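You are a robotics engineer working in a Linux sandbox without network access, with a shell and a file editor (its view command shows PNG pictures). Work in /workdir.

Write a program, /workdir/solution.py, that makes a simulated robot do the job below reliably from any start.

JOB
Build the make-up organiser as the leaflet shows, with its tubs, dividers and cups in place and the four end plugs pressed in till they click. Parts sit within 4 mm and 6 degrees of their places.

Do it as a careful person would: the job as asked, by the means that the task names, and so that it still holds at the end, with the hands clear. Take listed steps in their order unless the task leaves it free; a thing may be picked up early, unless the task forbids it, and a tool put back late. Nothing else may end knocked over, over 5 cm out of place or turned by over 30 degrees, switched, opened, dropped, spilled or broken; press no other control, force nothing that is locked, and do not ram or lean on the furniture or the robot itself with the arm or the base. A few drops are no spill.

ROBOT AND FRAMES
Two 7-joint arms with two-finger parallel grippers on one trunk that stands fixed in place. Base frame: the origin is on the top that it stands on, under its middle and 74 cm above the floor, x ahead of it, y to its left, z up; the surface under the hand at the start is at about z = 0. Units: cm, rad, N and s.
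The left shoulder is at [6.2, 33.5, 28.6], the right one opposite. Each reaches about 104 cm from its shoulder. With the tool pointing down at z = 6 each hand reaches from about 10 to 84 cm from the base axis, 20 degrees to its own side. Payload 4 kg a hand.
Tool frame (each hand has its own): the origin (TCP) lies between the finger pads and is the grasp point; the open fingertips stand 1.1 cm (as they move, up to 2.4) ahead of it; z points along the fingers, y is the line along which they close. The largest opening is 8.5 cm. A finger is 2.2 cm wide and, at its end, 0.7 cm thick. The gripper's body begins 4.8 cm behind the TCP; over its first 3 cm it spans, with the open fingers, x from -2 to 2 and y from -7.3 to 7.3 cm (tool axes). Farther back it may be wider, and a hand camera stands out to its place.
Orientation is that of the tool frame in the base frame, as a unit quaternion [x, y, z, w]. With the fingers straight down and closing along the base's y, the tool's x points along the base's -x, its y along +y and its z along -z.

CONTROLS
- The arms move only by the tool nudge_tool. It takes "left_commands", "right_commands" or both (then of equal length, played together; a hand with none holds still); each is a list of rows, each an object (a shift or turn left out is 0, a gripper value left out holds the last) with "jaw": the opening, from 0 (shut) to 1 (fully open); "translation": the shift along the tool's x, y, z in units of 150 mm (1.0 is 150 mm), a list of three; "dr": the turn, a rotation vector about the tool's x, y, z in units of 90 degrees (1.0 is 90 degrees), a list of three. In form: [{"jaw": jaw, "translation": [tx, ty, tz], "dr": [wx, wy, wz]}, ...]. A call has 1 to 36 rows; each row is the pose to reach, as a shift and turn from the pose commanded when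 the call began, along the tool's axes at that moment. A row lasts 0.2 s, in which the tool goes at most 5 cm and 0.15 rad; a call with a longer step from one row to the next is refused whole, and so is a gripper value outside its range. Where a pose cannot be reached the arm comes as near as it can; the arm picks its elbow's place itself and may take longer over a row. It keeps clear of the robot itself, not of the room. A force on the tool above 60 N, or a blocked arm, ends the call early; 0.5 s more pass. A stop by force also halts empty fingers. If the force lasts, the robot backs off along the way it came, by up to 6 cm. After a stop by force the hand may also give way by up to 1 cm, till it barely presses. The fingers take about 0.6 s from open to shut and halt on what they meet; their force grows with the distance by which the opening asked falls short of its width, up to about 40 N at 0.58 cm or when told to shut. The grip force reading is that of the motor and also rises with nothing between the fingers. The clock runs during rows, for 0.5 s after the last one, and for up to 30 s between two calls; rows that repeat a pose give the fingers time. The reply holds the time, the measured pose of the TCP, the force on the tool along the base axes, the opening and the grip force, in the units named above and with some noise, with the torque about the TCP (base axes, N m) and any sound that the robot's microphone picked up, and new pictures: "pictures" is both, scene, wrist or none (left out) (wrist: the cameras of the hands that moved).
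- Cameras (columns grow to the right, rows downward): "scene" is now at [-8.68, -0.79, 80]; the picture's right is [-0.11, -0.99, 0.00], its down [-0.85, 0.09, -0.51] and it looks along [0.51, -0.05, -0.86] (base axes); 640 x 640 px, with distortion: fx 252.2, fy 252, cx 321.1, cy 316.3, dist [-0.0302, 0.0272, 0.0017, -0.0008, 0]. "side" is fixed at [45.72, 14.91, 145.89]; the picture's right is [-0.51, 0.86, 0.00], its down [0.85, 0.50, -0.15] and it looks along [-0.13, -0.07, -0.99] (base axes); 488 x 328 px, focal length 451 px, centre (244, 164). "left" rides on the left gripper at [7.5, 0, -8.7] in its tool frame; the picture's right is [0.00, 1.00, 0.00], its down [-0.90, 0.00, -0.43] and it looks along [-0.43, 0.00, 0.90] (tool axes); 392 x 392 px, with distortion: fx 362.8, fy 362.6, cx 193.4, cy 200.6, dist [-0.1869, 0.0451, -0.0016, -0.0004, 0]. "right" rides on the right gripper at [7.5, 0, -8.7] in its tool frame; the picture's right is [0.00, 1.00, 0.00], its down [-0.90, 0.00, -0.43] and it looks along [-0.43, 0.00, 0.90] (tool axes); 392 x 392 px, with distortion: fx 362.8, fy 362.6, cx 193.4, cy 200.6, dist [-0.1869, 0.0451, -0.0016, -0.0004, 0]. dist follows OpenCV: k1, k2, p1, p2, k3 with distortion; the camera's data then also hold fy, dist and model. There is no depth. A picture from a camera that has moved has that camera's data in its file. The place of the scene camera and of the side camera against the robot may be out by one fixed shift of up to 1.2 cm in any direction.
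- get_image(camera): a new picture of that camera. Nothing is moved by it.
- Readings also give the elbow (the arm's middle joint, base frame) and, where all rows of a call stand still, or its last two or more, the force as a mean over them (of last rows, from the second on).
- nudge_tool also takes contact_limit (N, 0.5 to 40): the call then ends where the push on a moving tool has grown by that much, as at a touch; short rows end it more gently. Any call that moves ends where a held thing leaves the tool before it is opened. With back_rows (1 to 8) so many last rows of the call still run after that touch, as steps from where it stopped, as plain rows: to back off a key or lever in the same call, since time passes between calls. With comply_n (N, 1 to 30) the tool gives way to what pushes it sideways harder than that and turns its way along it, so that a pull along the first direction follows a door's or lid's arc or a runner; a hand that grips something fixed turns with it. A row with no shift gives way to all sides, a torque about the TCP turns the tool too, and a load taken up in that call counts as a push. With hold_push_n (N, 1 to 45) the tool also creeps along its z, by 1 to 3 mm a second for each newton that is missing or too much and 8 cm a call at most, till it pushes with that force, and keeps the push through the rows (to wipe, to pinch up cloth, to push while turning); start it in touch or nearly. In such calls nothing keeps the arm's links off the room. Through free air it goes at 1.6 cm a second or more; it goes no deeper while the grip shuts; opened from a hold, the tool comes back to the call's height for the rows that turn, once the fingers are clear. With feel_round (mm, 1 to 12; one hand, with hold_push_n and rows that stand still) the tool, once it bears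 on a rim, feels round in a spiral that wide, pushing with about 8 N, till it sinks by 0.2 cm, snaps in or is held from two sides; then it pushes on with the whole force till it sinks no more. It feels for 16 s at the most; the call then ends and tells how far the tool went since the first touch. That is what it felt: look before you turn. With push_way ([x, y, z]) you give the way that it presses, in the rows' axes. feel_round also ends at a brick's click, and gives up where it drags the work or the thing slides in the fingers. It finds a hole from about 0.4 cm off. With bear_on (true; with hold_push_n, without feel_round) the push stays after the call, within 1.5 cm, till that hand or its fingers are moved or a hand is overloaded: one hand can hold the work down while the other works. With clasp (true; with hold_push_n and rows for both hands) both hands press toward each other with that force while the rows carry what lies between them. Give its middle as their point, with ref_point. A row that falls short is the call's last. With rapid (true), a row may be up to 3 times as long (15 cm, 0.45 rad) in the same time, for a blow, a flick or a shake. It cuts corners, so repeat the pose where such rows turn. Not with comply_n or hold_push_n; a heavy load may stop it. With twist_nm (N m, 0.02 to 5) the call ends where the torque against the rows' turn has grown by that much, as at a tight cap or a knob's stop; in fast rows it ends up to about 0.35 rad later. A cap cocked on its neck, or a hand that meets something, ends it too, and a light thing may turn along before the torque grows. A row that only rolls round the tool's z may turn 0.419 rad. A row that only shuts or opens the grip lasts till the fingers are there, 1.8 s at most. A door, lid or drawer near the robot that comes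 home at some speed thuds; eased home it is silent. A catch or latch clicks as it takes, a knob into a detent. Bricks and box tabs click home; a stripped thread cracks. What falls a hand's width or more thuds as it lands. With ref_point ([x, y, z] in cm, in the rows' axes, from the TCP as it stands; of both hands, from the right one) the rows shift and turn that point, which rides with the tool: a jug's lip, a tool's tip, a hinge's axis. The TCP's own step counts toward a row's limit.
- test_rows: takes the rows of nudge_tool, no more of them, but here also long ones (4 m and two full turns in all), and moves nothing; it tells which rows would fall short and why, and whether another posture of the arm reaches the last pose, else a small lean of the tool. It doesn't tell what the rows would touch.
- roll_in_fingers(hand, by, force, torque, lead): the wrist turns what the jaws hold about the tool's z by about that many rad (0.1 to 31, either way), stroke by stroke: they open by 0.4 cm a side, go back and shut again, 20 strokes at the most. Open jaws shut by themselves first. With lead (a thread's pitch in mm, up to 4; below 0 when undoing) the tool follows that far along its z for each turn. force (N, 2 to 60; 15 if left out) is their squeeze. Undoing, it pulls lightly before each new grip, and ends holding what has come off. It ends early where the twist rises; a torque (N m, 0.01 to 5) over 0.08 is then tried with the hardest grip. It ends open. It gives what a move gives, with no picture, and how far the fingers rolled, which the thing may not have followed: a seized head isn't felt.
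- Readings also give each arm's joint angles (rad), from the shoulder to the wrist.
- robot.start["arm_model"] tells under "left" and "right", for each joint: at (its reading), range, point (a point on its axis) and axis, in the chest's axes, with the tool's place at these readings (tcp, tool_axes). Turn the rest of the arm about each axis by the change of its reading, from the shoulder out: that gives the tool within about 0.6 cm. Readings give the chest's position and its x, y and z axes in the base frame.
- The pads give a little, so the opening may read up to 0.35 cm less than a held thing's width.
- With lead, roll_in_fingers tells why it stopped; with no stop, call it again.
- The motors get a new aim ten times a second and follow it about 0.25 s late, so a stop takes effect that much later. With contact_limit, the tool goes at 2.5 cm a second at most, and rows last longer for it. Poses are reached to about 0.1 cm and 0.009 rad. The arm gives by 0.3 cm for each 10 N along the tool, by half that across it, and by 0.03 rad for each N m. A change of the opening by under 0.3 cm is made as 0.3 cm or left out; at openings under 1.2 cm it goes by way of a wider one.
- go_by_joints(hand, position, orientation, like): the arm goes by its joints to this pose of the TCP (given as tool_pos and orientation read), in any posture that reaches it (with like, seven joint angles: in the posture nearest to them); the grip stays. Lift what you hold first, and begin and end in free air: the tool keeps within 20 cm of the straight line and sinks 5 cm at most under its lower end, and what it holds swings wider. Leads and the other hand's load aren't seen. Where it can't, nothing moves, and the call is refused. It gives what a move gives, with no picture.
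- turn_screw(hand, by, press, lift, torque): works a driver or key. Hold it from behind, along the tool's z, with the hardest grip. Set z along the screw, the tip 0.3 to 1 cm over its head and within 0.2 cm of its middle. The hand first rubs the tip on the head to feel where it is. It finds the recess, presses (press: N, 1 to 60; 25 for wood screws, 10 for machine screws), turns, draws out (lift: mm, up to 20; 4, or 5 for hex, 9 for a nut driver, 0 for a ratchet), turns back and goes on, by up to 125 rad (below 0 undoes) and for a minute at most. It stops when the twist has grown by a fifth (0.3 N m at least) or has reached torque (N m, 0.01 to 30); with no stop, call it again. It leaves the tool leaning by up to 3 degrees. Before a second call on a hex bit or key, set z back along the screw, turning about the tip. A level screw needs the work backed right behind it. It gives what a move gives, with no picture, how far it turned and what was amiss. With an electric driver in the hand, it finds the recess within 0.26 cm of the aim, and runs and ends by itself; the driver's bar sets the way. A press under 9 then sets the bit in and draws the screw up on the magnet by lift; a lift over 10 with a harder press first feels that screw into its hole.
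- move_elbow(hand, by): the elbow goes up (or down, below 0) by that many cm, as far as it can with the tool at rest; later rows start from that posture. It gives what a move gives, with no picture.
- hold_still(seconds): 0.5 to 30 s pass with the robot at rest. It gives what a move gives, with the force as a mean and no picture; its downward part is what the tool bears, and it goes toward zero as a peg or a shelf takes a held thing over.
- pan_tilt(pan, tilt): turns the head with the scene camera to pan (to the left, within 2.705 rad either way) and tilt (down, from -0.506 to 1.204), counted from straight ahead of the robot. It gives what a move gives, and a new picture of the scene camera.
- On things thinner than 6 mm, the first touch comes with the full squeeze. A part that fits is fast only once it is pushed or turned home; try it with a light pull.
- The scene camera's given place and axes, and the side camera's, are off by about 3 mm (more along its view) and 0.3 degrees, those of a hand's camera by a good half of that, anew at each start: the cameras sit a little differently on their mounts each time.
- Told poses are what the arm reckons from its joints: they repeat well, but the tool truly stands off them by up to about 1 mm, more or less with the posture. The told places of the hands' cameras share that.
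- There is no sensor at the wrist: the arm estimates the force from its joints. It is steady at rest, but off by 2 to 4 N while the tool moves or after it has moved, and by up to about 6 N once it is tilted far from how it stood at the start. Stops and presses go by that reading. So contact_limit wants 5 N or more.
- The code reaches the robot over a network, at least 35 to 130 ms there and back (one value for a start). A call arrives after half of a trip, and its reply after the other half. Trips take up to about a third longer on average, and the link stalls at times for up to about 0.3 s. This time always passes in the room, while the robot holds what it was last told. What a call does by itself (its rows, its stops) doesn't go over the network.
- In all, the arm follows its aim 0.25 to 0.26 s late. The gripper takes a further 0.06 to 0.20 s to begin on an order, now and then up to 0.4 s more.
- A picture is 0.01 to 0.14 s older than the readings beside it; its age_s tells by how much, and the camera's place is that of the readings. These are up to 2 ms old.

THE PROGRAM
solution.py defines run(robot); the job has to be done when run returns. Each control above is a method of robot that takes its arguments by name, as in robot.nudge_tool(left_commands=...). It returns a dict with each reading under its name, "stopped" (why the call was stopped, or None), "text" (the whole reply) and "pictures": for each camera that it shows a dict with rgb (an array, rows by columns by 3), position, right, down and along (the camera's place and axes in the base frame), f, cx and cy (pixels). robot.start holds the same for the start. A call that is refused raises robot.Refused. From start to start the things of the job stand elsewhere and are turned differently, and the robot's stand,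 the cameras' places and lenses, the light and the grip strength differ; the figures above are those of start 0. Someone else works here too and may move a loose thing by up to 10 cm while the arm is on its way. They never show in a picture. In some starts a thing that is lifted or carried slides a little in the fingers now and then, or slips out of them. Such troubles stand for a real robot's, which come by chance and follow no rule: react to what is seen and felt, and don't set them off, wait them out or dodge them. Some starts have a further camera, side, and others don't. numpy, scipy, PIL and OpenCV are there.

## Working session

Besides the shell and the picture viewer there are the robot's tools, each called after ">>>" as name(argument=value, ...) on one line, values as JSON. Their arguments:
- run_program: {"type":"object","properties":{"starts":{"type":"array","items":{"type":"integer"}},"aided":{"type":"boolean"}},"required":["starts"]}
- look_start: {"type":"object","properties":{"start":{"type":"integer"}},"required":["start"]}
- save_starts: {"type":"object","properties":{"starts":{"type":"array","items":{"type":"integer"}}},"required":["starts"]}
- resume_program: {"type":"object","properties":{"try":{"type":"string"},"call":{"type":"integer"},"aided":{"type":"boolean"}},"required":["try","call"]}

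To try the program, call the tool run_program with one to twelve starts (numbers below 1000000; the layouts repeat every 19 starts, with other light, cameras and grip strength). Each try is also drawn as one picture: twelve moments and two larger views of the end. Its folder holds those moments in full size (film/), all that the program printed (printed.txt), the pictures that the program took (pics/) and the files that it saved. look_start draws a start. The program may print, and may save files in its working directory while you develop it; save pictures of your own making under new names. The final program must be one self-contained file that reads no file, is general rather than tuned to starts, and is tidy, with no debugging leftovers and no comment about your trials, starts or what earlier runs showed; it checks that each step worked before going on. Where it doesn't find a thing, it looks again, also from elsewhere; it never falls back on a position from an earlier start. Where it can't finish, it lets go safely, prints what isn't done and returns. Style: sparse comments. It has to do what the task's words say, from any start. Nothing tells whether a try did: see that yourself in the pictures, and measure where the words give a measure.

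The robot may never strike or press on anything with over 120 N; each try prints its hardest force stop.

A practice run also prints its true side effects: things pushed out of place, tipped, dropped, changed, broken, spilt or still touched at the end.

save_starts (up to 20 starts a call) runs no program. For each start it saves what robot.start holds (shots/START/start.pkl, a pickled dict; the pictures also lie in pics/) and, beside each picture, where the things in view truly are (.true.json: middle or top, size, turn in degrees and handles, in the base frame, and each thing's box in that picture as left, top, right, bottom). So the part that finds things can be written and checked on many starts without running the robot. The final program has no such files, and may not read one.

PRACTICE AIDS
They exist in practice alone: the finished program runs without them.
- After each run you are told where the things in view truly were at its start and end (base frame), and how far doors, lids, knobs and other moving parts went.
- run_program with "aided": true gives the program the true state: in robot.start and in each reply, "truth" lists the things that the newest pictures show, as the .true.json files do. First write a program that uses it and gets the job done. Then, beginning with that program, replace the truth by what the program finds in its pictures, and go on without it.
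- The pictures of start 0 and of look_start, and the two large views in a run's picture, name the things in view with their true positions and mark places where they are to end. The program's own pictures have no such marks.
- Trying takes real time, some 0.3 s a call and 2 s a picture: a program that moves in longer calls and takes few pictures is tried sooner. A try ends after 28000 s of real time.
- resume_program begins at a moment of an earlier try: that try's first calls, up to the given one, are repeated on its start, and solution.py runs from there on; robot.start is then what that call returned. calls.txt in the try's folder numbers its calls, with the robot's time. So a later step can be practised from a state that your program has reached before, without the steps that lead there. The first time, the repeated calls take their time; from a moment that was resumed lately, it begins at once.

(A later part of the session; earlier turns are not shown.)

```bash
cd /workdir && cat src/c_motion.py src/d_scene.py
```

```text
# ---------------------------------------------------------------- moving the arms

SHOULDER = np.array([6, 33, 28.58])
UPPER_ARM, FOREARM, HAND_LENGTH = 42.08, 31.43, 30.95
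OPEN = 8.5
TALL = 150
MARGINS = (0.25, 0.7, 1.4, 2.6)
SAG = 1.4  # room for a held part to slide down in the fingers


class Trouble(Exception):
    """A step went wrong in a way that calls for a fresh look and another try."""


def pointing(at, heading, tilt=0.0):
    """A tool pose with the fingers down; a positive tilt leans the wrist to the camera's side."""
    return pose(at, (0, 0, heading)) @ lean(-tilt) @ DOWN


def joint_angles(tools, side):
    """The joints for an array of tool poses, with the elbow straight above the line from shoulder to wrist."""
    mirror = np.diag([1, side, 1, 1])
    tools = mirror @ np.asarray(tools) @ mirror
    wrist = tools[:, :3, 3] - HAND_LENGTH * tools[:, :3, 2] - SHOULDER
    span = np.linalg.norm(wrist, axis=1)
    azimuth = np.arctan2(wrist[:, 1], wrist[:, 0])
    elbow = np.arccos(np.clip((span ** 2 - UPPER_ARM ** 2 - FOREARM ** 2) / (2 * UPPER_ARM * FOREARM), -1, 1))
    upper = np.arccos(wrist[:, 2] / span) - np.arctan2(FOREARM * np.sin(elbow), UPPER_ARM + FOREARM * np.cos(elbow))
    forearm = Rotation.from_euler("ZY", np.c_[azimuth, upper + elbow]).as_matrix()
    W = forearm.transpose(0, 2, 1) @ tools[:, :3, :3] * (-1, -1, 1)
    return np.c_[-azimuth, upper, 0 * span, elbow, np.arctan2(W[:, 1, 2], W[:, 0, 2]),
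                 np.arccos(np.clip(W[:, 2, 2], -1, 1)), np.arctan2(W[:, 2, 1], -W[:, 2, 0])]


def joint_room(tools, side):
    """How far (rad) the tightest joint is from its working range; below 0 the pose is out of reach."""
    q = joint_angles(tools, side)
    return np.min([1.5 - abs(q[:, 0]), q[:, 3] - 0.3, 2.49 - q[:, 3], 1.9 - abs(q[:, 4]), q[:, 5] - 0.3,
                   2.0 - q[:, 5], 2.85 - abs(q[:, 6])], 0)


def box_points(low, high, pitch):
    """Points on a box's faces."""
    axes = [np.linspace(a, b, int(np.ceil((b - a) / pitch)) + 1) for a, b in zip(low, high)]
    points = np.stack(np.meshgrid(*axes), -1).reshape(-1, 3)
    return points[((points == low) | (points == high)).any(1)]


def hand_points(gap):
    """Points on the outside of fingers, palm, camera and wrist, in the tool's frame."""
    boxes = [(box, 0.75 if box[5] > 0.8 else 1.3) for box in np.array(make_hand(gap).boxes)]
    boxes += [(np.array(box), 2) for box in ((4, -3, -12.5, 10.8, 3, -7.5), (-6, -3.5, -12, -2, 3.5, -7),
                                             (-4, -4, -17, 4, 4, -8.5), (0, -5.7, -17, 8.8, 5.7, -13.5))]
    boxes.append((np.array((-4.5, -4.5, -35, 4.5, 4.5, -17)), 3))
    return np.vstack([box_points(box[:3], box[3:], pitch) for box, pitch in boxes])


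class Terrain:
    """The height of whatever stands in the way, widened by each of the margins."""

    def __init__(self, plan, height):
        self.plan = plan
        self.levels = [cv2.dilate(height.astype(np.float32), disc(margin)) + 0.5 * margin for margin in MARGINS]

    def lift(self, tools, points):
        """For each margin and tool pose, how far it has to rise for the points to be clear."""
        tools = np.asarray(tools, np.float32)
        points = points.astype(np.float32) @ tools[:, :3, :3].transpose(0, 2, 1) + tools[:, None, :3, 3]
        cells = self.plan.cells(points)
        return np.array([(sample(level, cells) - points[..., 2]).max(1) for level in self.levels])


def between(A, B, step=4.0, turn=0.12, extra_turns=0):
    """Poses from A to B that start and end gently, turning about the vertical the short way or a longer one."""
    heading = (heading_of(B) - heading_of(A) + np.pi) % (2 * np.pi) - np.pi + 2 * np.pi * extra_turns
    rest = turn_of(inverse(A) @ spin(-heading) @ B)
    n = int(np.ceil(1.3 * max(distance(A, B) / step, (abs(heading) + np.linalg.norm(rest)) / turn, 0.1)))
    speed = np.minimum(1, (0.5 + np.minimum(np.arange(n), np.arange(n)[::-1])) / (0.2 * n))
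    path = []
    for share in np.cumsum(speed) / speed.sum():
        T = spin(share * heading) @ A @ pose(turn=share * rest)
        T[:3, 3] = A[:3, 3] + share * (B[:3, 3] - A[:3, 3])
        path.append(T)
    return path


def arch(across, terrain, points, floor, low):
    """The poses raised over the floor and over what lies under them, closely if low."""
    z = np.array([T[2, 3] for T in across])
    lifts = terrain.lift(across, points)[:3 if low else 4] + (0.3 + SAG * low)
    lift = np.where(lifts < TALL / 2, lifts, -np.inf).max(0)
    lift[lifts[0] >= TALL / 2] = TALL
    need = z + np.maximum(lift, [floor - apply(T, points)[:, 2].min() for T in across])
    need = np.maximum(need, min(z[0], z[-1]) if low else z)
    need[[0, -1]] = np.maximum(need, z)[[0, -1]]
    rows = np.arange(len(z))
    if not low:
        need = np.minimum(np.maximum.accumulate(need), np.maximum.accumulate(need[::-1])[::-1])
    need = (need - (3 if low else 2) * np.maximum(abs(rows - rows[:, None]) - 1, 0)).max(1)
    return [raised(T, by) for T, by in zip(across, need - z)]


def route(A, B, side, terrain, points, carrying):
    """A way up from A, across and down to B that keeps the points clear; None if there is none.

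    What is carried goes low and slowly, so that it would not fall far."""
    def leg(start, end):
        ways = [between(start, end, step, extra_turns=extra) for extra in (0, 1, -1)]
        return max(ways, key=lambda way: min(room, joint_room(way, side).min()))

    floor, step = (3.3, 2) if carrying else (10.5, 4)
    room = min(0, *joint_room([A, B], side)) - 0.02
    hub = pointing((40, 20 * side, max(A[2, 3], B[2, 3])), np.pi)
    for stops, higher in product(([A, B], [A, hub, B]), (0, 6, 14)):
        across = [A] + [T for start, end in zip(stops, stops[1:]) for T in leg(start, end)]
        across = arch(across, terrain, points, floor + higher, carrying)
        if max(T[2, 3] for T in across) < 50 and joint_room(across, side).min() > room:
            return between(A, across[0], 3) + across[1:] + between(across[-1], B, 0.75 * step)
    return None


class Arm:
    def __init__(self, robot, name, side):
        self.robot, self.name, self.side = robot, name, side
        self.camera = Camera()
        self.load, self.grip, self.origin, self.clicked = None, None, None, False
        self.home = pointing((45, 43 * side, 32), np.pi)
        self.read(robot.start)
        self.aim = self.at

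    def read(self, reply):
        self.reply = reply
        self.at = pose(reply[self.name + "_tool_pos"], Rotation.from_quat(reply[self.name + "_orientation"]).as_rotvec())
        self.gap = reply[self.name + "_finger_gap"]
        self.swivel = abs(reply[self.name + "_joint angles"][2])
        self.clicked |= any(sound in str(reply.get("heard")) for sound in ("snap", "click"))

    def points(self, gap=None):
        """Points on the hand and on what it holds, in the tool's frame."""
        points = hand_points(self.gap if gap is None else gap)
        if self.load:
            return np.vstack([points, apply(self.grip, np.vstack([self.load.shape.points, self.load.shape.corners]))])
        return points

    def call(self, path, gap=None, **options):
        """Plays one call's worth of poses; tells whether the tool got to the last."""
        steps = [inverse(self.aim) @ T for T in path]
        rows = [{"translation": (step[:3, 3] / 15).round(6).tolist(),
                 "dr": (turn_of(step) / (np.pi / 2)).round(6).tolist()} for step in steps]
        if gap is not None:
            rows[0]["jaw"] = float(np.clip(gap / OPEN, 0, 1))
        self.read(self.robot.nudge_tool(**{self.name + "_commands": rows}, **options))
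        stopped, error = self.reply["stopped"], inverse(path[-1]) @ self.at
        arrived = not stopped and np.linalg.norm(error[:3, 3]) < 0.8 and np.linalg.norm(turn_of(error)) < 0.06
        # rows count from the commanded pose, which the reading shows only with some scatter
        trust = 0.3 + 0.6 * ramp(distance(self.aim, path[-1]), 3, 20)
        self.aim = path[-1] @ pose(trust * error[:3, 3], 0.3 * turn_of(error)) if arrived else self.at
        if self.load and "left the" in (stopped or ""):
            self.load = None
            raise Trouble("the part slipped out of the fingers")
        return arrived

    def follow(self, path, gap=None, look=False, **options):
        """Plays a path of any length; with look, takes a picture at its end."""
        path = list(path) + [path[-1]] * 2 * look
        while path:
            n = 1
            while n < min(len(path), 36) and np.linalg.norm(turn_of(inverse(self.aim) @ path[n])) < 2.9:
                n += 1
            part, path = path[:n], path[n:]
            if not self.call(part, gap, **options, **({"pictures": "wrist"} if look and not path else {})):
                return False
        return True

    def go(self, path, gap=None, look=False):
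        """Follows a path that ought to be free."""
        if not self.follow(path, gap, look):
            raise Trouble(f"the {self.name} arm was held up: {self.reply['stopped'] or 'out of reach'}")
        return View(self.reply, self.name, self.camera) if look else None

    def move(self, target, gap=None, look=False, step=3.0):
        return self.go(between(self.aim, target, step), gap, look)

    def feel(self, target, step, limit):
        """Goes straight toward the target till a touch; tells whether it got there untouched."""
        return self.follow(between(self.aim, target, step, 0.05), contact_limit=limit)

    def push(self, force, rows=5, **options):
        """Bears straight down with that force."""
        self.call([self.aim] * rows, hold_push_n=force, push_way=(-self.aim[2, :3]).tolist(), **options)
        self.aim = self.at

    def rise(self, by):
        """Goes straight up. A push leaves the commanded pose below the measured one, so it may take more than one go."""
        target = raised(self.at, by)
        for _ in range(3):
            self.follow(between(self.aim, target, 1.2))
            self.aim = self.at
            if self.at[2, 3] > target[2, 3] - 0.5:
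                return

    def jaws(self, gap):
        self.call([self.aim] * 3, gap)

    def unwind(self, target):
        """Takes the plain posture at the target, by the joints."""
        like = joint_angles([target], self.side)[0].tolist()
        self.read(self.robot.go_by_joints(hand=self.name, position=target[:3, 3].tolist(), like=like,
                                          orientation=Rotation.from_matrix(target[:3, :3]).as_quat().tolist()))
        self.aim = self.at


# ---------------------------------------------------------------- what stands where

STOCK = {"ringed shelf": 1, "base": 1, "grooved shelf": 1, "tub": 2, "cup": 2, "divider": 2, "post": 8, "plug": 4}
FLOORS = {"base": 0.8, "grooved shelf": 1.8, "ringed shelf": 1.8}
LEAFLET_HALF_WIDTH, LEAFLET_HEIGHT, LEAFLET_SLOPE = 22, 28, 2.4
ON_POSTS, ON_RIM = 7.8, 1.6


class Part:
    def __init__(self, kind, T, score=1.0):
        self.kind, self.shape, self.pose, self.score = kind, SHAPES[kind], T, score
        self.clicked = False

    @property
    def middle(self):
        return apply(self.pose, self.shape.middle)

    @property
    def corners(self):
        return apply(self.pose, self.shape.corners)

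    def encloses(self, point):
        return (abs(apply(inverse(self.pose), point) - self.shape.middle) < np.ptp(self.shape.corners, axis=0) / 2 + 0.5).all()


class Scene:
    def __init__(self):
        self.plan = Plan((-4, -84), (84, 84))
        self.loose, self.built, self.racks = [], [], []
        self.leaflet = pose((45, 0, 0))
        self.left, self.right, self.far = 62, -58, 64
        self.ground, self.trays, self.bare = (np.zeros(self.plan.x.shape, np.float32) for _ in range(3))

    @property
    def parts(self):
        return self.built + self.loose

    @property
    def top(self):
        """The base or the last shelf that was put on."""
        return [part for part in self.built if part.kind in FLOORS][-1]

    def cover(self, but=None):
        return [(part.shape, part.pose) for part in self.parts if part is not but]

    def missing(self, kind):
        return STOCK[kind] - sum(part.kind == kind for part in self.parts)

    def behind_leaflet(self):
        """Per cell, how far it lies behind the leaflet's foot; below 0 where the leaflet isn't."""
        local = apply(inverse(self.leaflet), np.dstack([self.plan.x, self.plan.y, 0 * self.plan.x]))
        return np.where(abs(local[..., 1]) < LEAFLET_HALF_WIDTH, local[..., 0], -1)

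    def learn_room(self, views):
        wood = self.plan.paint(views, "wood", TRAY_FLOOR)
        self.leaflet = find_leaflet(wood, self.plan)
        for side in SIGNS:
            corners = [(a * TRAY_HALF[0], b * TRAY_HALF[1], 0) for a, b in product(SIGNS, SIGNS)]
            self.trays += self.plan.stamp(apply(find_tray(wood, self.plan, side), corners))
        self.ground = np.where(cv2.erode(self.trays, disc(0.6)), TRAY_FLOOR, TRAY_RIM * self.trays)

    def find_bare(self, views):
        """Maps where the table and the trays are seen to be empty."""
        wood = cv2.blur(self.plan.paint(views, "wood", 0, self.cover()), (5, 5)) > 0.6
        plain = cv2.blur(self.plan.paint(views, "plain", TRAY_FLOOR, self.cover()), (3, 3)) > 0.86
        self.bare = np.where(self.trays, plain, wood) & (self.behind_leaflet() < 0)

    def grounded(self, kind, T):
        """The pose lowered or raised on to the tray or the table under it."""
        on_tray = sample(self.trays, self.plan.cells(apply(T, SHAPES[kind].middle)))
        return raised(T, TRAY_FLOOR * (0.5 if "shelf" in kind else on_tray) - foot(kind, T))

    def examine(self, kind, guess, views, shift=0.9, askew=False, but=None):
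        return Part(kind, *settle(kind, guess, facing(views, SHAPES[kind], guess), self.cover(but), shift, askew))

    def leaning(self, part, views, handicap, but=None):
        """The part as it is seen to lean on something, if that fits better in spite of the handicap."""
        askew = self.examine(part.kind, part.pose, views, 0.4, True, but)
        askew.score -= handicap
        return max(part, askew, key=lambda part: part.score)

    def candidates(self, kind, rest, views, platform, near, count):
        """Fits of a part that rests in that way on the platform, or else on the table or a tray."""
        allowed, floors = self.behind_leaflet() < 0, [TRAY_FLOOR / 2]
        if platform:
            allowed = cv2.dilate(self.plan.stamp(platform.corners), disc(2))
            floors = platform.pose[2, 3] + FLOORS[platform.kind] + np.array([ON_POSTS] if kind in FLOORS else [0, ON_RIM])
        plan = Plan(near.middle[:2] - 16, near.middle[:2] + 16) if near else self.plan
        allowed = sample(allowed, self.plan.cells(np.dstack([plan.x, plan.y])))
        for floor in floors:
            for guesses in sightings(kind, rest, views, plan, floor, allowed, self.cover(), count):
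                fits = [self.examine(kind, T if platform else self.grounded(kind, T), views) for T in guesses]
                part = max(fits, key=lambda part: part.score)
                if platform and part.score > FOUND:
                    yield self.leaning(part, views, 0.03)
                elif not any(base.encloses(part.middle * (1, 1, 0)) for base in self.built[:1]):
                    yield part

    def is_new(self, part):
        return self.missing(part.kind) and not any(other.encloses(part.middle) for other in self.parts
                                                   if other.shape.paint == part.shape.paint)

    def discover(self, views, platform=None, close_to=None):
        """Adds the missing parts that the views clearly show; returns the doubtful sightings.

        Only views taken close to a sighting settle a doubt, or tell how a plug rests."""
        doubtful = []
        for tipped, paint in product((True,) if close_to else (False, True), ("black", "pink", "gold")):
            kinds = [kind for kind in STOCK if SHAPES[kind].paint == paint and self.missing(kind)]
            count = 2 + sum(map(self.missing, kinds)) * (not close_to)
            found = [part for kind in kinds for rest in RESTS[kind][:None if tipped else 1] if tipped or kind != "plug"
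                     for part in self.candidates(kind, rest, views, platform, close_to or platform, count)]
            if close_to:
                found += [self.examine(close_to.kind, close_to.pose, views)] * (close_to.kind in kinds)
                found = [part for part in found if np.linalg.norm(part.middle - close_to.middle) < 5]
            found = [self.leaning(part, views, 0.08) if tipped and FOUND < part.score < CLEAR and self.is_new(part)
                     and (close_to or part.kind != "plug") else part for part in found]
            for part in sorted(found, key=lambda part: -part.score):
                enough = LIKELY if close_to else np.inf if part.kind == "plug" else SURE if tipped else CLEAR
                if part.score > enough and self.is_new(part):
                    part.pose = settled(part.kind, part.pose)
                    (self.built if part.kind == "base" else self.loose).append(part)
                elif tipped and part.score > FOUND:
                    doubtful.append(part)
        return sorted(filter(self.is_new, doubtful), key=lambda part: -part.score)

    def recheck(self, views):
        """Forgets the loose parts that are no longer seen where they were."""
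        for part in list(self.loose):
            seen = self.examine(part.kind, part.pose, views, 0.4, but=part)
            if seen.score < min(0.45, 0.7 * part.score):
                self.forget(part)
            elif distance(seen.pose, part.pose) > 0.3:
                part.pose = seen.pose

    def measure_stack(self, views, support, shift, guess=None, cover=()):
        """Fits the part that is built on, with its posts, and takes the fit over if it is good; returns its score."""
        guess = support.pose if guess is None else guess
        shape, cover = Shape(), list(cover)
        for part in self.built:
            place = inverse(support.pose) @ part.pose
            if part is support or (part.kind == "post" and place[2, 3] > 0):
                shape.include(part.shape, place[:3, 3])
            else:
                cover.append((part.shape, guess @ place))
        guess = raised(guess, -self.built[0].pose[2, 3])
        T, score = fit(shape, guess, views, (shift, shift, 0.02, 0.001, 0.001, shift / 15), (0, 1, 5), cover=cover)
        if score > SURE:
            change = pose(T[:3, 3], (0, 0, heading_of(T))) @ inverse(support.pose)
            for part in self.built:
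                part.pose = change @ part.pose
        return score

    def find_stack(self, views):
        """Brings the organiser's pose up to date, wherever it is seen."""
        top = self.top
        found = sightings(top.kind, RESTS[top.kind][0], views, self.plan, top.pose[2, 3], self.behind_leaflet() < 0, (), 3)
        for guess, in chain([[top.pose]], found):
            guess = guess @ spin(np.pi * (guess[:3, 0] @ top.pose[:3, 0] < 0))
            if self.measure_stack(facing(views, top.shape, guess), top, 0.9, guess) > SURE:
                return

    def forget(self, part):
        """Notes that a loose part has gone from its place; its stand stays behind."""
        self.loose.remove(part)
        for shape, T in holder(part.kind, part.pose):
            corners = apply(T, shape.corners)
            self.ground = np.maximum(self.ground, self.plan.stamp(corners) * corners[:, 2].max())
            self.racks += [T] * (part.kind == "divider")

    def free_spots(self, radius):
        """A few roomy places to each side, on the table or a tray, with nothing within the radius."""
        plan = self.plan
        level = cv2.morphologyEx(self.ground, cv2.MORPH_GRADIENT, disc(CELL)) == 0
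        busy = np.max([plan.stamp(part.corners) for part in self.parts], 0)
        room = CELL * cv2.distanceTransform((self.bare & level & (busy == 0)).astype(np.uint8), cv2.DIST_L2, 5)
        merit = np.minimum(CELL * cv2.distanceTransform(1 - busy, cv2.DIST_L2, 5), 12) + np.minimum(room, radius + 3)
        merit = (room > radius) * (merit + 30 - 0.3 * np.hypot(plan.x - 34, 0.6 * plan.y)) * (plan.x > 15) * (abs(plan.y) < 55)
        for side in SIGNS * 3:
            cell = np.unravel_index((merit * (side * plan.y > 0)).argmax(), merit.shape)
            if merit[cell] > 0:
                yield pose((plan.x[cell], plan.y[cell], self.ground[cell]))
            merit[np.hypot(plan.x - plan.x[cell], plan.y - plan.y[cell]) < 10] = 0

    def terrain(self, other_arm, but=None):
        """What an arm has to keep clear of while the other one is at home."""
        plan = self.plan
        height = np.maximum(self.ground, np.minimum(LEAFLET_SLOPE * self.behind_leaflet(), LEAFLET_HEIGHT))
        solids = self.cover(but) + [stand for part in self.loose for stand in holder(part.kind, part.pose)]
        for shape, T in solids:
            for hull in shape.hulls:
                hull = apply(T, hull)
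                height = np.maximum(height, plan.stamp(hull) * np.float32(hull[:, 2].max()))
        for side in SIGNS:
            height[np.hypot(plan.x - SHOULDER[0], plan.y - side * SHOULDER[1]) < 5.5] = 36
        other = np.vstack([apply(other_arm.home, other_arm.points()), SHOULDER * (1, other_arm.side, 1)])
        height[plan.stamp(other) > 0] = TALL
        height[(plan.x < 2) | (plan.x > self.far) | (plan.y < self.right) | (plan.y > self.left)] = TALL
        return Terrain(plan, height)

    def set_bounds(self):
        """Walls may stand close by, so the arms keep near the area in which things were seen."""
        corners = np.vstack([part.corners for part in self.parts])
        self.left, self.right = max(68, corners[:, 1].max() + 10), min(-55, corners[:, 1].min() - 10)
        self.far = max(self.leaflet[0, 3] + 17, corners[:, 0].max() + 5)
```

```bash
cd /workdir && sed -n 1,340p src/e_task.py
```

```text
# ---------------------------------------------------------------- the leaflet, and how parts are held

def pair(x, z):
    return [(x, 0, z), (-x, 0, z)]


def corners_at(z):
    return [(x, y, z) for x, y in SOCKETS]


# kind, what it goes on, its places there, how deep it enters
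STEPS = [("tub", "base", pair(4.09, 0.8), 0.5),
         ("post", "base", corners_at(0.8), 1.8),
         ("grooved shelf", "base", [(0, 0, 7.9)], 1.4),
         ("divider", "grooved shelf", pair(3.4, 1.8), 1.6),
         ("post", "grooved shelf", corners_at(1.8), 1.6),
         ("ringed shelf", "grooved shelf", [(0, 0, 8.9)], 1.4),
         ("plug", "ringed shelf", corners_at(2.2), 1.2),
         ("cup", "ringed shelf", pair(4.2, 1.8), 0.8)]

ALL_ROUND, ALONG_X, ALONG_Y = range(0, 360, 15), (0, 180), (90, 270)
RIM = (0.3, 1.45, [((0, s * 6.35, 3.4), ALONG_X) for s in SIGNS])
# width between the fingers, how far they reach below the top, and the points on the top with the tool's headings
HOLDS = {"post": (1.6, 2.8, [((0, 0, 8.5), ALL_ROUND)]),
         "plug": (2.5, 1.15, [((0, 0, 2.5), ALL_ROUND)]),
         "cup": (5.0, 2.6, [((0, 0, 6), ALL_ROUND)]),
         "tub": (0.25, 2.2, [((0, s * 4.37, 4), ALONG_X) for s in SIGNS] + [((s * 3.47, 0, 4), ALONG_Y) for s in SIGNS]),
         "divider": (0.36, 2.0, [((0, y, 4.2), ALONG_Y) for y in (0, 2, -2, 3.5, -3.5)]),
         "grooved shelf": RIM, "ringed shelf": RIM}
# rough holds for a part that is hemmed in: width, how far inside the pads' corner the site lies, greatest skew, sites
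PINCHES = {"post": (1.6, 0.5, 45, [((0, 0, z), ALONG_X) for z in (1, 2.6, 4.25, 5.9, 7.5)]),
           "plug": (2.9, 0.55, 0, [((0, 0, 1.5), ALL_ROUND), ((0, 0, 0.6), ALONG_X), ((0, 0, 1.9), ALONG_X)]),
           "cup": (5.0, 1.0, 15, [((0, 0, z), ALONG_X) for z in (1.5, 3, 4.5)]),
           "divider": (4.2, 0.13, 30, [((0, y, 2.1), ALONG_Y) for y in (0, 2.5, -2.5, 5, -5)]),
           "tub": (0.25, 1.0, 30, [site for s, a in product(SIGNS, (0, 1, -1))
                                   for site in (((1.2 * a, s * 4.37, 3), ALONG_X), ((s * 3.47, 2 * a, 3), ALONG_Y))])}
TILTS, STEEP_TILTS = (np.array(tilts) * DEG for tilts in ((0, 15, -15, 25, -25, 35, -35), (45, -45, 60, -60, 75, -75, 90, -90)))
FINGER_HALF, PLAY, DIVIDER_HEIGHT = 1.1, 1.3, 4.2
BACK_OFF = pose((0, 0, -13))


def flip(kind):
    """Turns a part over about its middle."""
    return pose(SHAPES[kind].middle) @ DOWN @ pose(-SHAPES[kind].middle)


def grasps(kind):
    """Groups of tool poses in the part's frame, each with a handicap; the steep ones are for parts that lie."""
    width, depth, sites = HOLDS[kind]

    def group(tilt, depth):
        sin, cos = abs(np.sin(tilt)), np.cos(tilt)
        if abs(tilt) < 40 * DEG:
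            across, down = (depth / 2 - 0.9 * sin) * sin / cos, depth - 0.9 * sin
        else:
            across, down = min(width / 2 - 0.2, 1.3) - FINGER_HALF * cos, depth - FINGER_HALF * sin
        tool = pointing((np.sign(tilt) * across, 0, -down), 0, tilt) @ pose((0, 0, -fingertip(width)))
        return np.array([pose(top) @ spin(heading * DEG) @ tool for top, headings in sites for heading in headings])

    off_centre = np.array([0.15 * np.hypot(*top[:2]) for top, headings in sites for _ in headings])
    for tilt in np.r_[TILTS, STEEP_TILTS] if kind in ROUND else TILTS:
        by_corner = 40 * DEG < abs(tilt) < 50 * DEG
        yield off_centre + 0.5 * (tilt < 0) + by_corner * (3 if kind == "plug" else 0.5), group(tilt, depth)
        if kind in ROUND:
            yield 1 + by_corner, flip(kind) @ group(tilt, 2.3 if kind == "plug" else depth)


def pinches(part, skew):
    """Tool poses that pinch a part as it lies, the fingers closing askew by that angle."""
    width, inside, _, sites = PINCHES[part.kind]
    tips = [pointing(apply(part.pose, site), heading_of(part.pose) + heading * DEG + skew, tilt)
            for site, headings in sites for heading in headings for tilt in np.r_[TILTS, STEEP_TILTS[:4]]]
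    return np.vstack([tips @ pose((s * (FINGER_HALF - inside), 0, inside - fingertip(width))) for s in (0, 1, -1)])


def edgewise(end):
    """The tool pose that takes a lying divider edge to edge, near one end."""
    tips = pointing((0, 4.3 * end, -0.16), -end * np.pi / 2)
    return pose(SHAPES["divider"].middle) @ lean(-np.pi / 2) @ tips @ pose((0, 0, -fingertip(DIVIDER_HEIGHT)))


def facewise(end):
    """The tool pose that takes it over by its faces."""
    return pointing((0, -1.2 * end, 2.2), end * np.pi / 2) @ pose((0, 0, -fingertip(HOLDS["divider"][0])))


def corner_first(seat):
    """Poses by which a tub dips one corner into its frame, is drawn into that corner and is set down."""
    out = np.array([-np.sign(seat.place[0, 3]), 1, 0])
    corner = out * (3.6, 4.5, 0)
    tipped = pose(turn=(-5 * DEG * out[1], 6 * DEG * out[0], 0))
    stages = ((-0.3, 1.0, tipped), (-0.3, 0.17, tipped), (0.24, 0.17, tipped), (0.2, 0.12, pose()), (0.2, -0.4, pose()))
    return [seat.pose @ pose(corner + along * out + (0, 0, up)) @ turn @ pose(-corner) for along, up, turn in stages]


def turns(kind):
    """The turns after which a part looks the same."""
    spins = [spin(angle * DEG) for angle in (ALL_ROUND if kind in ROUND else ALONG_X)]
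    return np.array(spins + [T @ flip(kind) for T in spins if kind == "post"])


def strain(tools, arm, terrain, points):
    """Per tool pose, how awkward it is for the joints and how tight for the hand; inf where it won't do."""
    cost = np.where((abs(tools[:, 2, 1]) < 0.35) & (tools[:, 2, 2] < 0.05), 1.5 * np.arccos(-0.9999 * tools[:, 2, 2]) ** 2, np.inf)
    fine = np.isfinite(cost)
    if fine.any():
        room = np.minimum(joint_room(tools[fine], arm.side), joint_room(pose((0, 0, 8)) @ tools[fine], arm.side))
        cost[fine] += np.where(room > 0, 2 * ramp(room, 0.4, 0) ** 2, np.inf)
    fine = np.isfinite(cost)
    if fine.any():
        lift = terrain.lift(tools[fine], points)
        cost[fine] += np.where((lift[0] > 0) | (lift[-1] > TALL / 2), np.inf, np.array([3, 1, 0.3]) @ ramp(lift[1:], 0, 2))
    return cost


class Seat:
    """A place for a part, on a support or (with none) anywhere on the table."""

    def __init__(self, kind, place, support=None, depth=0):
        self.kind, self.place, self.support, self.depth = kind, place, support, depth

    @property
    def pose(self):
        return self.support.pose @ self.place if self.support else self.place

    def holds(self, part):
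        """Whether a measured part sits here; a plug may still have to be pressed in."""
        shift = apply(inverse(self.pose), part.middle) - part.shape.middle
        upright = abs(part.pose[2, 2]) if part.kind == "post" else part.pose[2, 2]
        proud = 0.85 if part.kind == "plug" else 0.2
        return part.score > LIKELY and np.hypot(*shift[:2]) < 0.35 and -0.3 < shift[2] < proud and upright > np.cos(5 * DEG)


# ---------------------------------------------------------------- the work

# where the cameras look from: x, y (on the arm's side), the tool's heading (toward that side) and tilt
SURVEY = [(x, y, -90, -25) for x, y in ((30, 41), (48, 42), (46, 23), (42, 5), (28, 5), (30, 23))]
WIDER_SURVEY = [(34, 48, 180, 0), (38, 28, 180, 0), (36, 8, 180, 0), (46, 4, 180, -10), (38, 14, -90, 0),
                (50, 30, -135, -25), (48, 44, 135, -10), (36, 42, 110, 0)]
MOST_TROUBLES, MOST_IN_A_ROW = 20, 6


class Builder:
    def __init__(self, robot):
        self.robot = robot
        self.arms = [Arm(robot, "left", 1), Arm(robot, "right", -1)]
        self.scene = Scene()
        self.troubles = self.in_a_row = 0
        self.dice = np.random.default_rng(0)

    def other(self, arm):
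        return self.arms[arm is self.arms[0]]

    def terrain(self, arm, but=None):
        return self.scene.terrain(self.other(arm), but)

    def reach(self, arm, target, gap=None, look=False):
        path = route(arm.aim, target, arm.side, self.terrain(arm), arm.points(max(arm.gap, gap or 0)), bool(arm.load))
        if path is None:
            raise Trouble(f"the {arm.name} arm finds no free way")
        return arm.go(path, gap, look)

    def park(self, arm):
        if distance(arm.aim, arm.home) > 1:
            self.reach(arm, arm.home)
        if arm.swivel > 0.3:
            arm.unwind(arm.home)

    def free_up(self, arm):
        """Gets the other arm out of the way, and this one's elbow back up if it has wandered."""
        self.park(self.other(arm))
        if arm.swivel > 0.7 and not arm.load:
            self.park(arm)

    def travel(self, arm, target, gap=None, look=False):
        self.park(self.other(arm))
        return self.reach(arm, target, gap, look)

    def wake(self, arms):
        """Brings arms home from any posture."""
        for arm in arms:
            arm.move(raised(arm.aim, 37 - arm.aim[2, 3]))
        for arm in arms:
            arm.unwind(pointing((42, 33 * arm.side, 37), np.pi))
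            arm.move(arm.home)

    # ------------------------------------------------------------ looking

    def glance(self, arm, target):
        """A list with the view from that pose, or none if it is out of reach."""
        self.free_up(arm)
        path = route(arm.aim, target, arm.side, self.terrain(arm), arm.points(OPEN), False)
        return [arm.go(path, OPEN, True)] if path and joint_room([target], arm.side)[0] > 0 else []

    def sweep(self, stations):
        return [view for arm in self.arms for x, y, heading, tilt in stations
                for view in self.glance(arm, pointing((x, y * arm.side, 35), arm.side * heading * DEG, tilt * DEG))]

    def viewpoint(self, arm, tool, part, terrain=None):
        """A pose turned much like the tool from which the camera sees the whole part."""
        size = np.ptp(part.shape.corners, axis=0).max()
        tilt = np.clip(-np.arcsin(tool[2, 0]), -35 * DEG, 35 * DEG)
        tool = pointing((0, 0, 0), heading_of(tool), tilt)
        aside = np.clip(-tilt, (10 + 0.5 * size) * DEG, 26 * DEG)
        ray = tool[:3, :3] @ (-np.sin(aside), 0, np.cos(aside))
        start = pose(part.middle - apply(tool, MOUNT[:3, 3])) @ tool
        tools = np.array([pose(-reach * ray) @ start for reach in np.arange(14 + 0.7 * size, 45, 1.5)])
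        clear = (terrain or self.terrain(arm)).lift(tools, arm.points(OPEN))[-1] < 0
        good = clear & (joint_room(tools, arm.side) > 0) & (tools[:, 2, 3] > 12.5)
        return tools[good.argmax()] if good.any() else None

    def look_at(self, arm, tool, part):
        self.free_up(arm)
        target = self.viewpoint(arm, tool, part)
        return self.travel(arm, raised(tool, 12) if target is None else target, OPEN, True)

    def look_round(self, part, count):
        """Near views of a part from different sides, those first that the organiser doesn't block."""
        arm = self.arms[int(part.middle[1] < 0)]
        terrain, views = self.terrain(arm), []
        tools = [self.viewpoint(arm, pointing((0, 0, 0), heading * DEG), part, terrain) for heading in range(0, 360, 30)]
        tools = [T for T in tools if T is not None]

        def merit(T):
            eye = apply(T, MOUNT[:3, 3])
            blocked = any(other.shape.hides(apply(inverse(other.pose), [part.middle]), apply(inverse(other.pose), eye), 0)[0]
                          for other in self.scene.built if other is not part)
            return min([np.linalg.norm(eye - view.eye) for view in views] + [12]) - 0.2 * distance(T, part.pose) - 20 * blocked

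        while tools and len(views) < count:
            views += self.glance(arm, tools.pop(np.argmax([merit(T) for T in tools])))
        return views

    def search(self, views):
        """Finds the missing parts, with more and more pictures while any is missing."""
        scene = self.scene

        def scan(views, platform=None):
            doubtful = scene.discover(views, platform) if views else []
            visited, most = [], 2 + sum(map(scene.missing, STOCK))
            for part in doubtful:
                if scene.is_new(part) and len(visited) < most and all(np.linalg.norm(part.middle - at) > 2 for at in visited):
                    visited.append(part.middle)
                    close = self.look_round(part, 3)
                    if close:
                        scene.discover(close, platform, part)
            return not any(map(scene.missing, STOCK))

        if scan(views):
            return
        if scene.built:
            near = self.look_round(scene.top, 4)
            self.adopt_seated(near)
            shelves = [part for part in scene.loose if part.kind in FLOORS]
            if scan(near, scene.top) or scan(near) or any(scan(views, shelf) for shelf in shelves):
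                return
        scan(self.sweep(WIDER_SURVEY))

    def adopt_seated(self, views):
        """Counts as built a missing part that is seen in its seat."""
        for seat in self.open_seats():
            part = self.measure_seated(seat, views)
            if self.scene.missing(seat.kind) and part.score > SURE and seat.holds(part):
                self.scene.built.append(Part(seat.kind, seat.pose))

    def survey(self):
        scene, views = self.scene, self.sweep(SURVEY)
        if not scene.built:
            for arm in self.arms:
                arm.camera.calibrate([view for view in views if view.camera is arm.camera])
            scene.learn_room(views)
        else:
            self.adopt_seated(views)
            scene.find_stack(views)
        scene.recheck(views)
        self.search(views)
        if not scene.built:
            raise Trouble("the base is not to be seen")
        scene.find_bare(views)
        scene.set_bounds()

    def locate(self, part, views, shift):
        seen = self.scene.examine(part.kind, part.pose, views, shift, but=part)
        if seen.score < CLEAR:
            seen = self.scene.leaning(seen, views, 0.1, part)
        self.note("locate", (seen.pose - part.pose)[:3, 3], seen.pose[:3, 3], round(seen.score, 2))
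        cover = self.scene.cover(part)
        if part.kind in FLOORS:  # seen from close by, black shines grey
            latest = fit(part.shape, seen.pose, views[-1:], (0.1, 0.1, 0.1, 0.01, 0.01, 0.01), cover=cover)[1]
        else:
            latest = painted(part.shape, seen.pose, views[-1:], cover)
        if min(seen.score, latest) < 0.37:
            self.scene.forget(part)
            raise Trouble(f"the {part.kind} isn't where it was")
        part.pose = seen.pose

    def check_grip(self, arm, view):
        """Measures how the part sits in the fingers, in which it may have slid down; tells whether it is held as planned."""
        frame = view.tool @ pose((0, 0, fingertip(arm.gap) - 0.8))
        fits = []
        for slid in (0, 0.35, 0.7, 1.05, 1.4):
            spread = (0.15, 0.15, 0.15 if slid else 0.06, 0.015, 0.015, 0.015)
            T, score = fit(arm.load.shape, raised(view.tool @ arm.grip, -slid), [view], spread, (0, 1), frame)
            fits.append((score - 0.04 * (slid > 0) - 0.02 * slid, T))
        score, T = max(fits, key=lambda found: found[0])
        self.note("grip", np.array([found[0] for found in fits]), (T - view.tool @ arm.grip)[:3, 3])
        if score > 0.36:
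            arm.grip = inverse(view.tool) @ T
        return score > (0.36 if arm.load.kind == "plug" else 0.22)

    def check_stack(self, view, support, shift):
        if self.scene.measure_stack([view], support, shift) < 0.35:
            raise Trouble("the organiser isn't where it was")

    def measure_seated(self, seat, views):
        shape, views = SHAPES[seat.kind], facing(views, SHAPES[seat.kind], seat.pose)
        cover = [(part.shape, part.pose) for part in self.scene.built if not seat.holds(part)]
        T, score = fit(shape, seat.pose, views, (0.2, 0.2, 0.9, 0.02, 0.02, 0.02), (0, 1, 2), cover=cover)
        return Part(seat.kind, T, score * min(1, painted(shape, T, views, cover) / 0.5))

    # ------------------------------------------------------------ planning

    def best_put(self, arm, grasp, seat, terrain, points):
        """The cost of seating a part that is so held, and the part's turn there."""
        costs = strain(seat.pose @ turns(seat.kind) @ grasp, arm, terrain, points)
        return costs.min(), turns(seat.kind)[costs.argmin()]

    def easiest_seat(self, arm, seats):
        """The seat, by preference an upright one, and the turn with which the held part is best put down."""
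        terrain, points = self.terrain(arm), hand_points(arm.gap + PLAY)
        puts = [self.best_put(arm, inverse(arm.grip), seat, terrain, points) for seat in seats]
        best = np.argmin([cost + 3 * (seat.pose[2, 2] < 0.9) for (cost, _), seat in zip(puts, seats)])
        return seats[best], puts[best][1]

    def best_picks(self, arm, parts, points):
        """For each way of holding such a part, the cost of the easiest pick, the part and the grasp."""
        picks = {}
        for part in parts:
```

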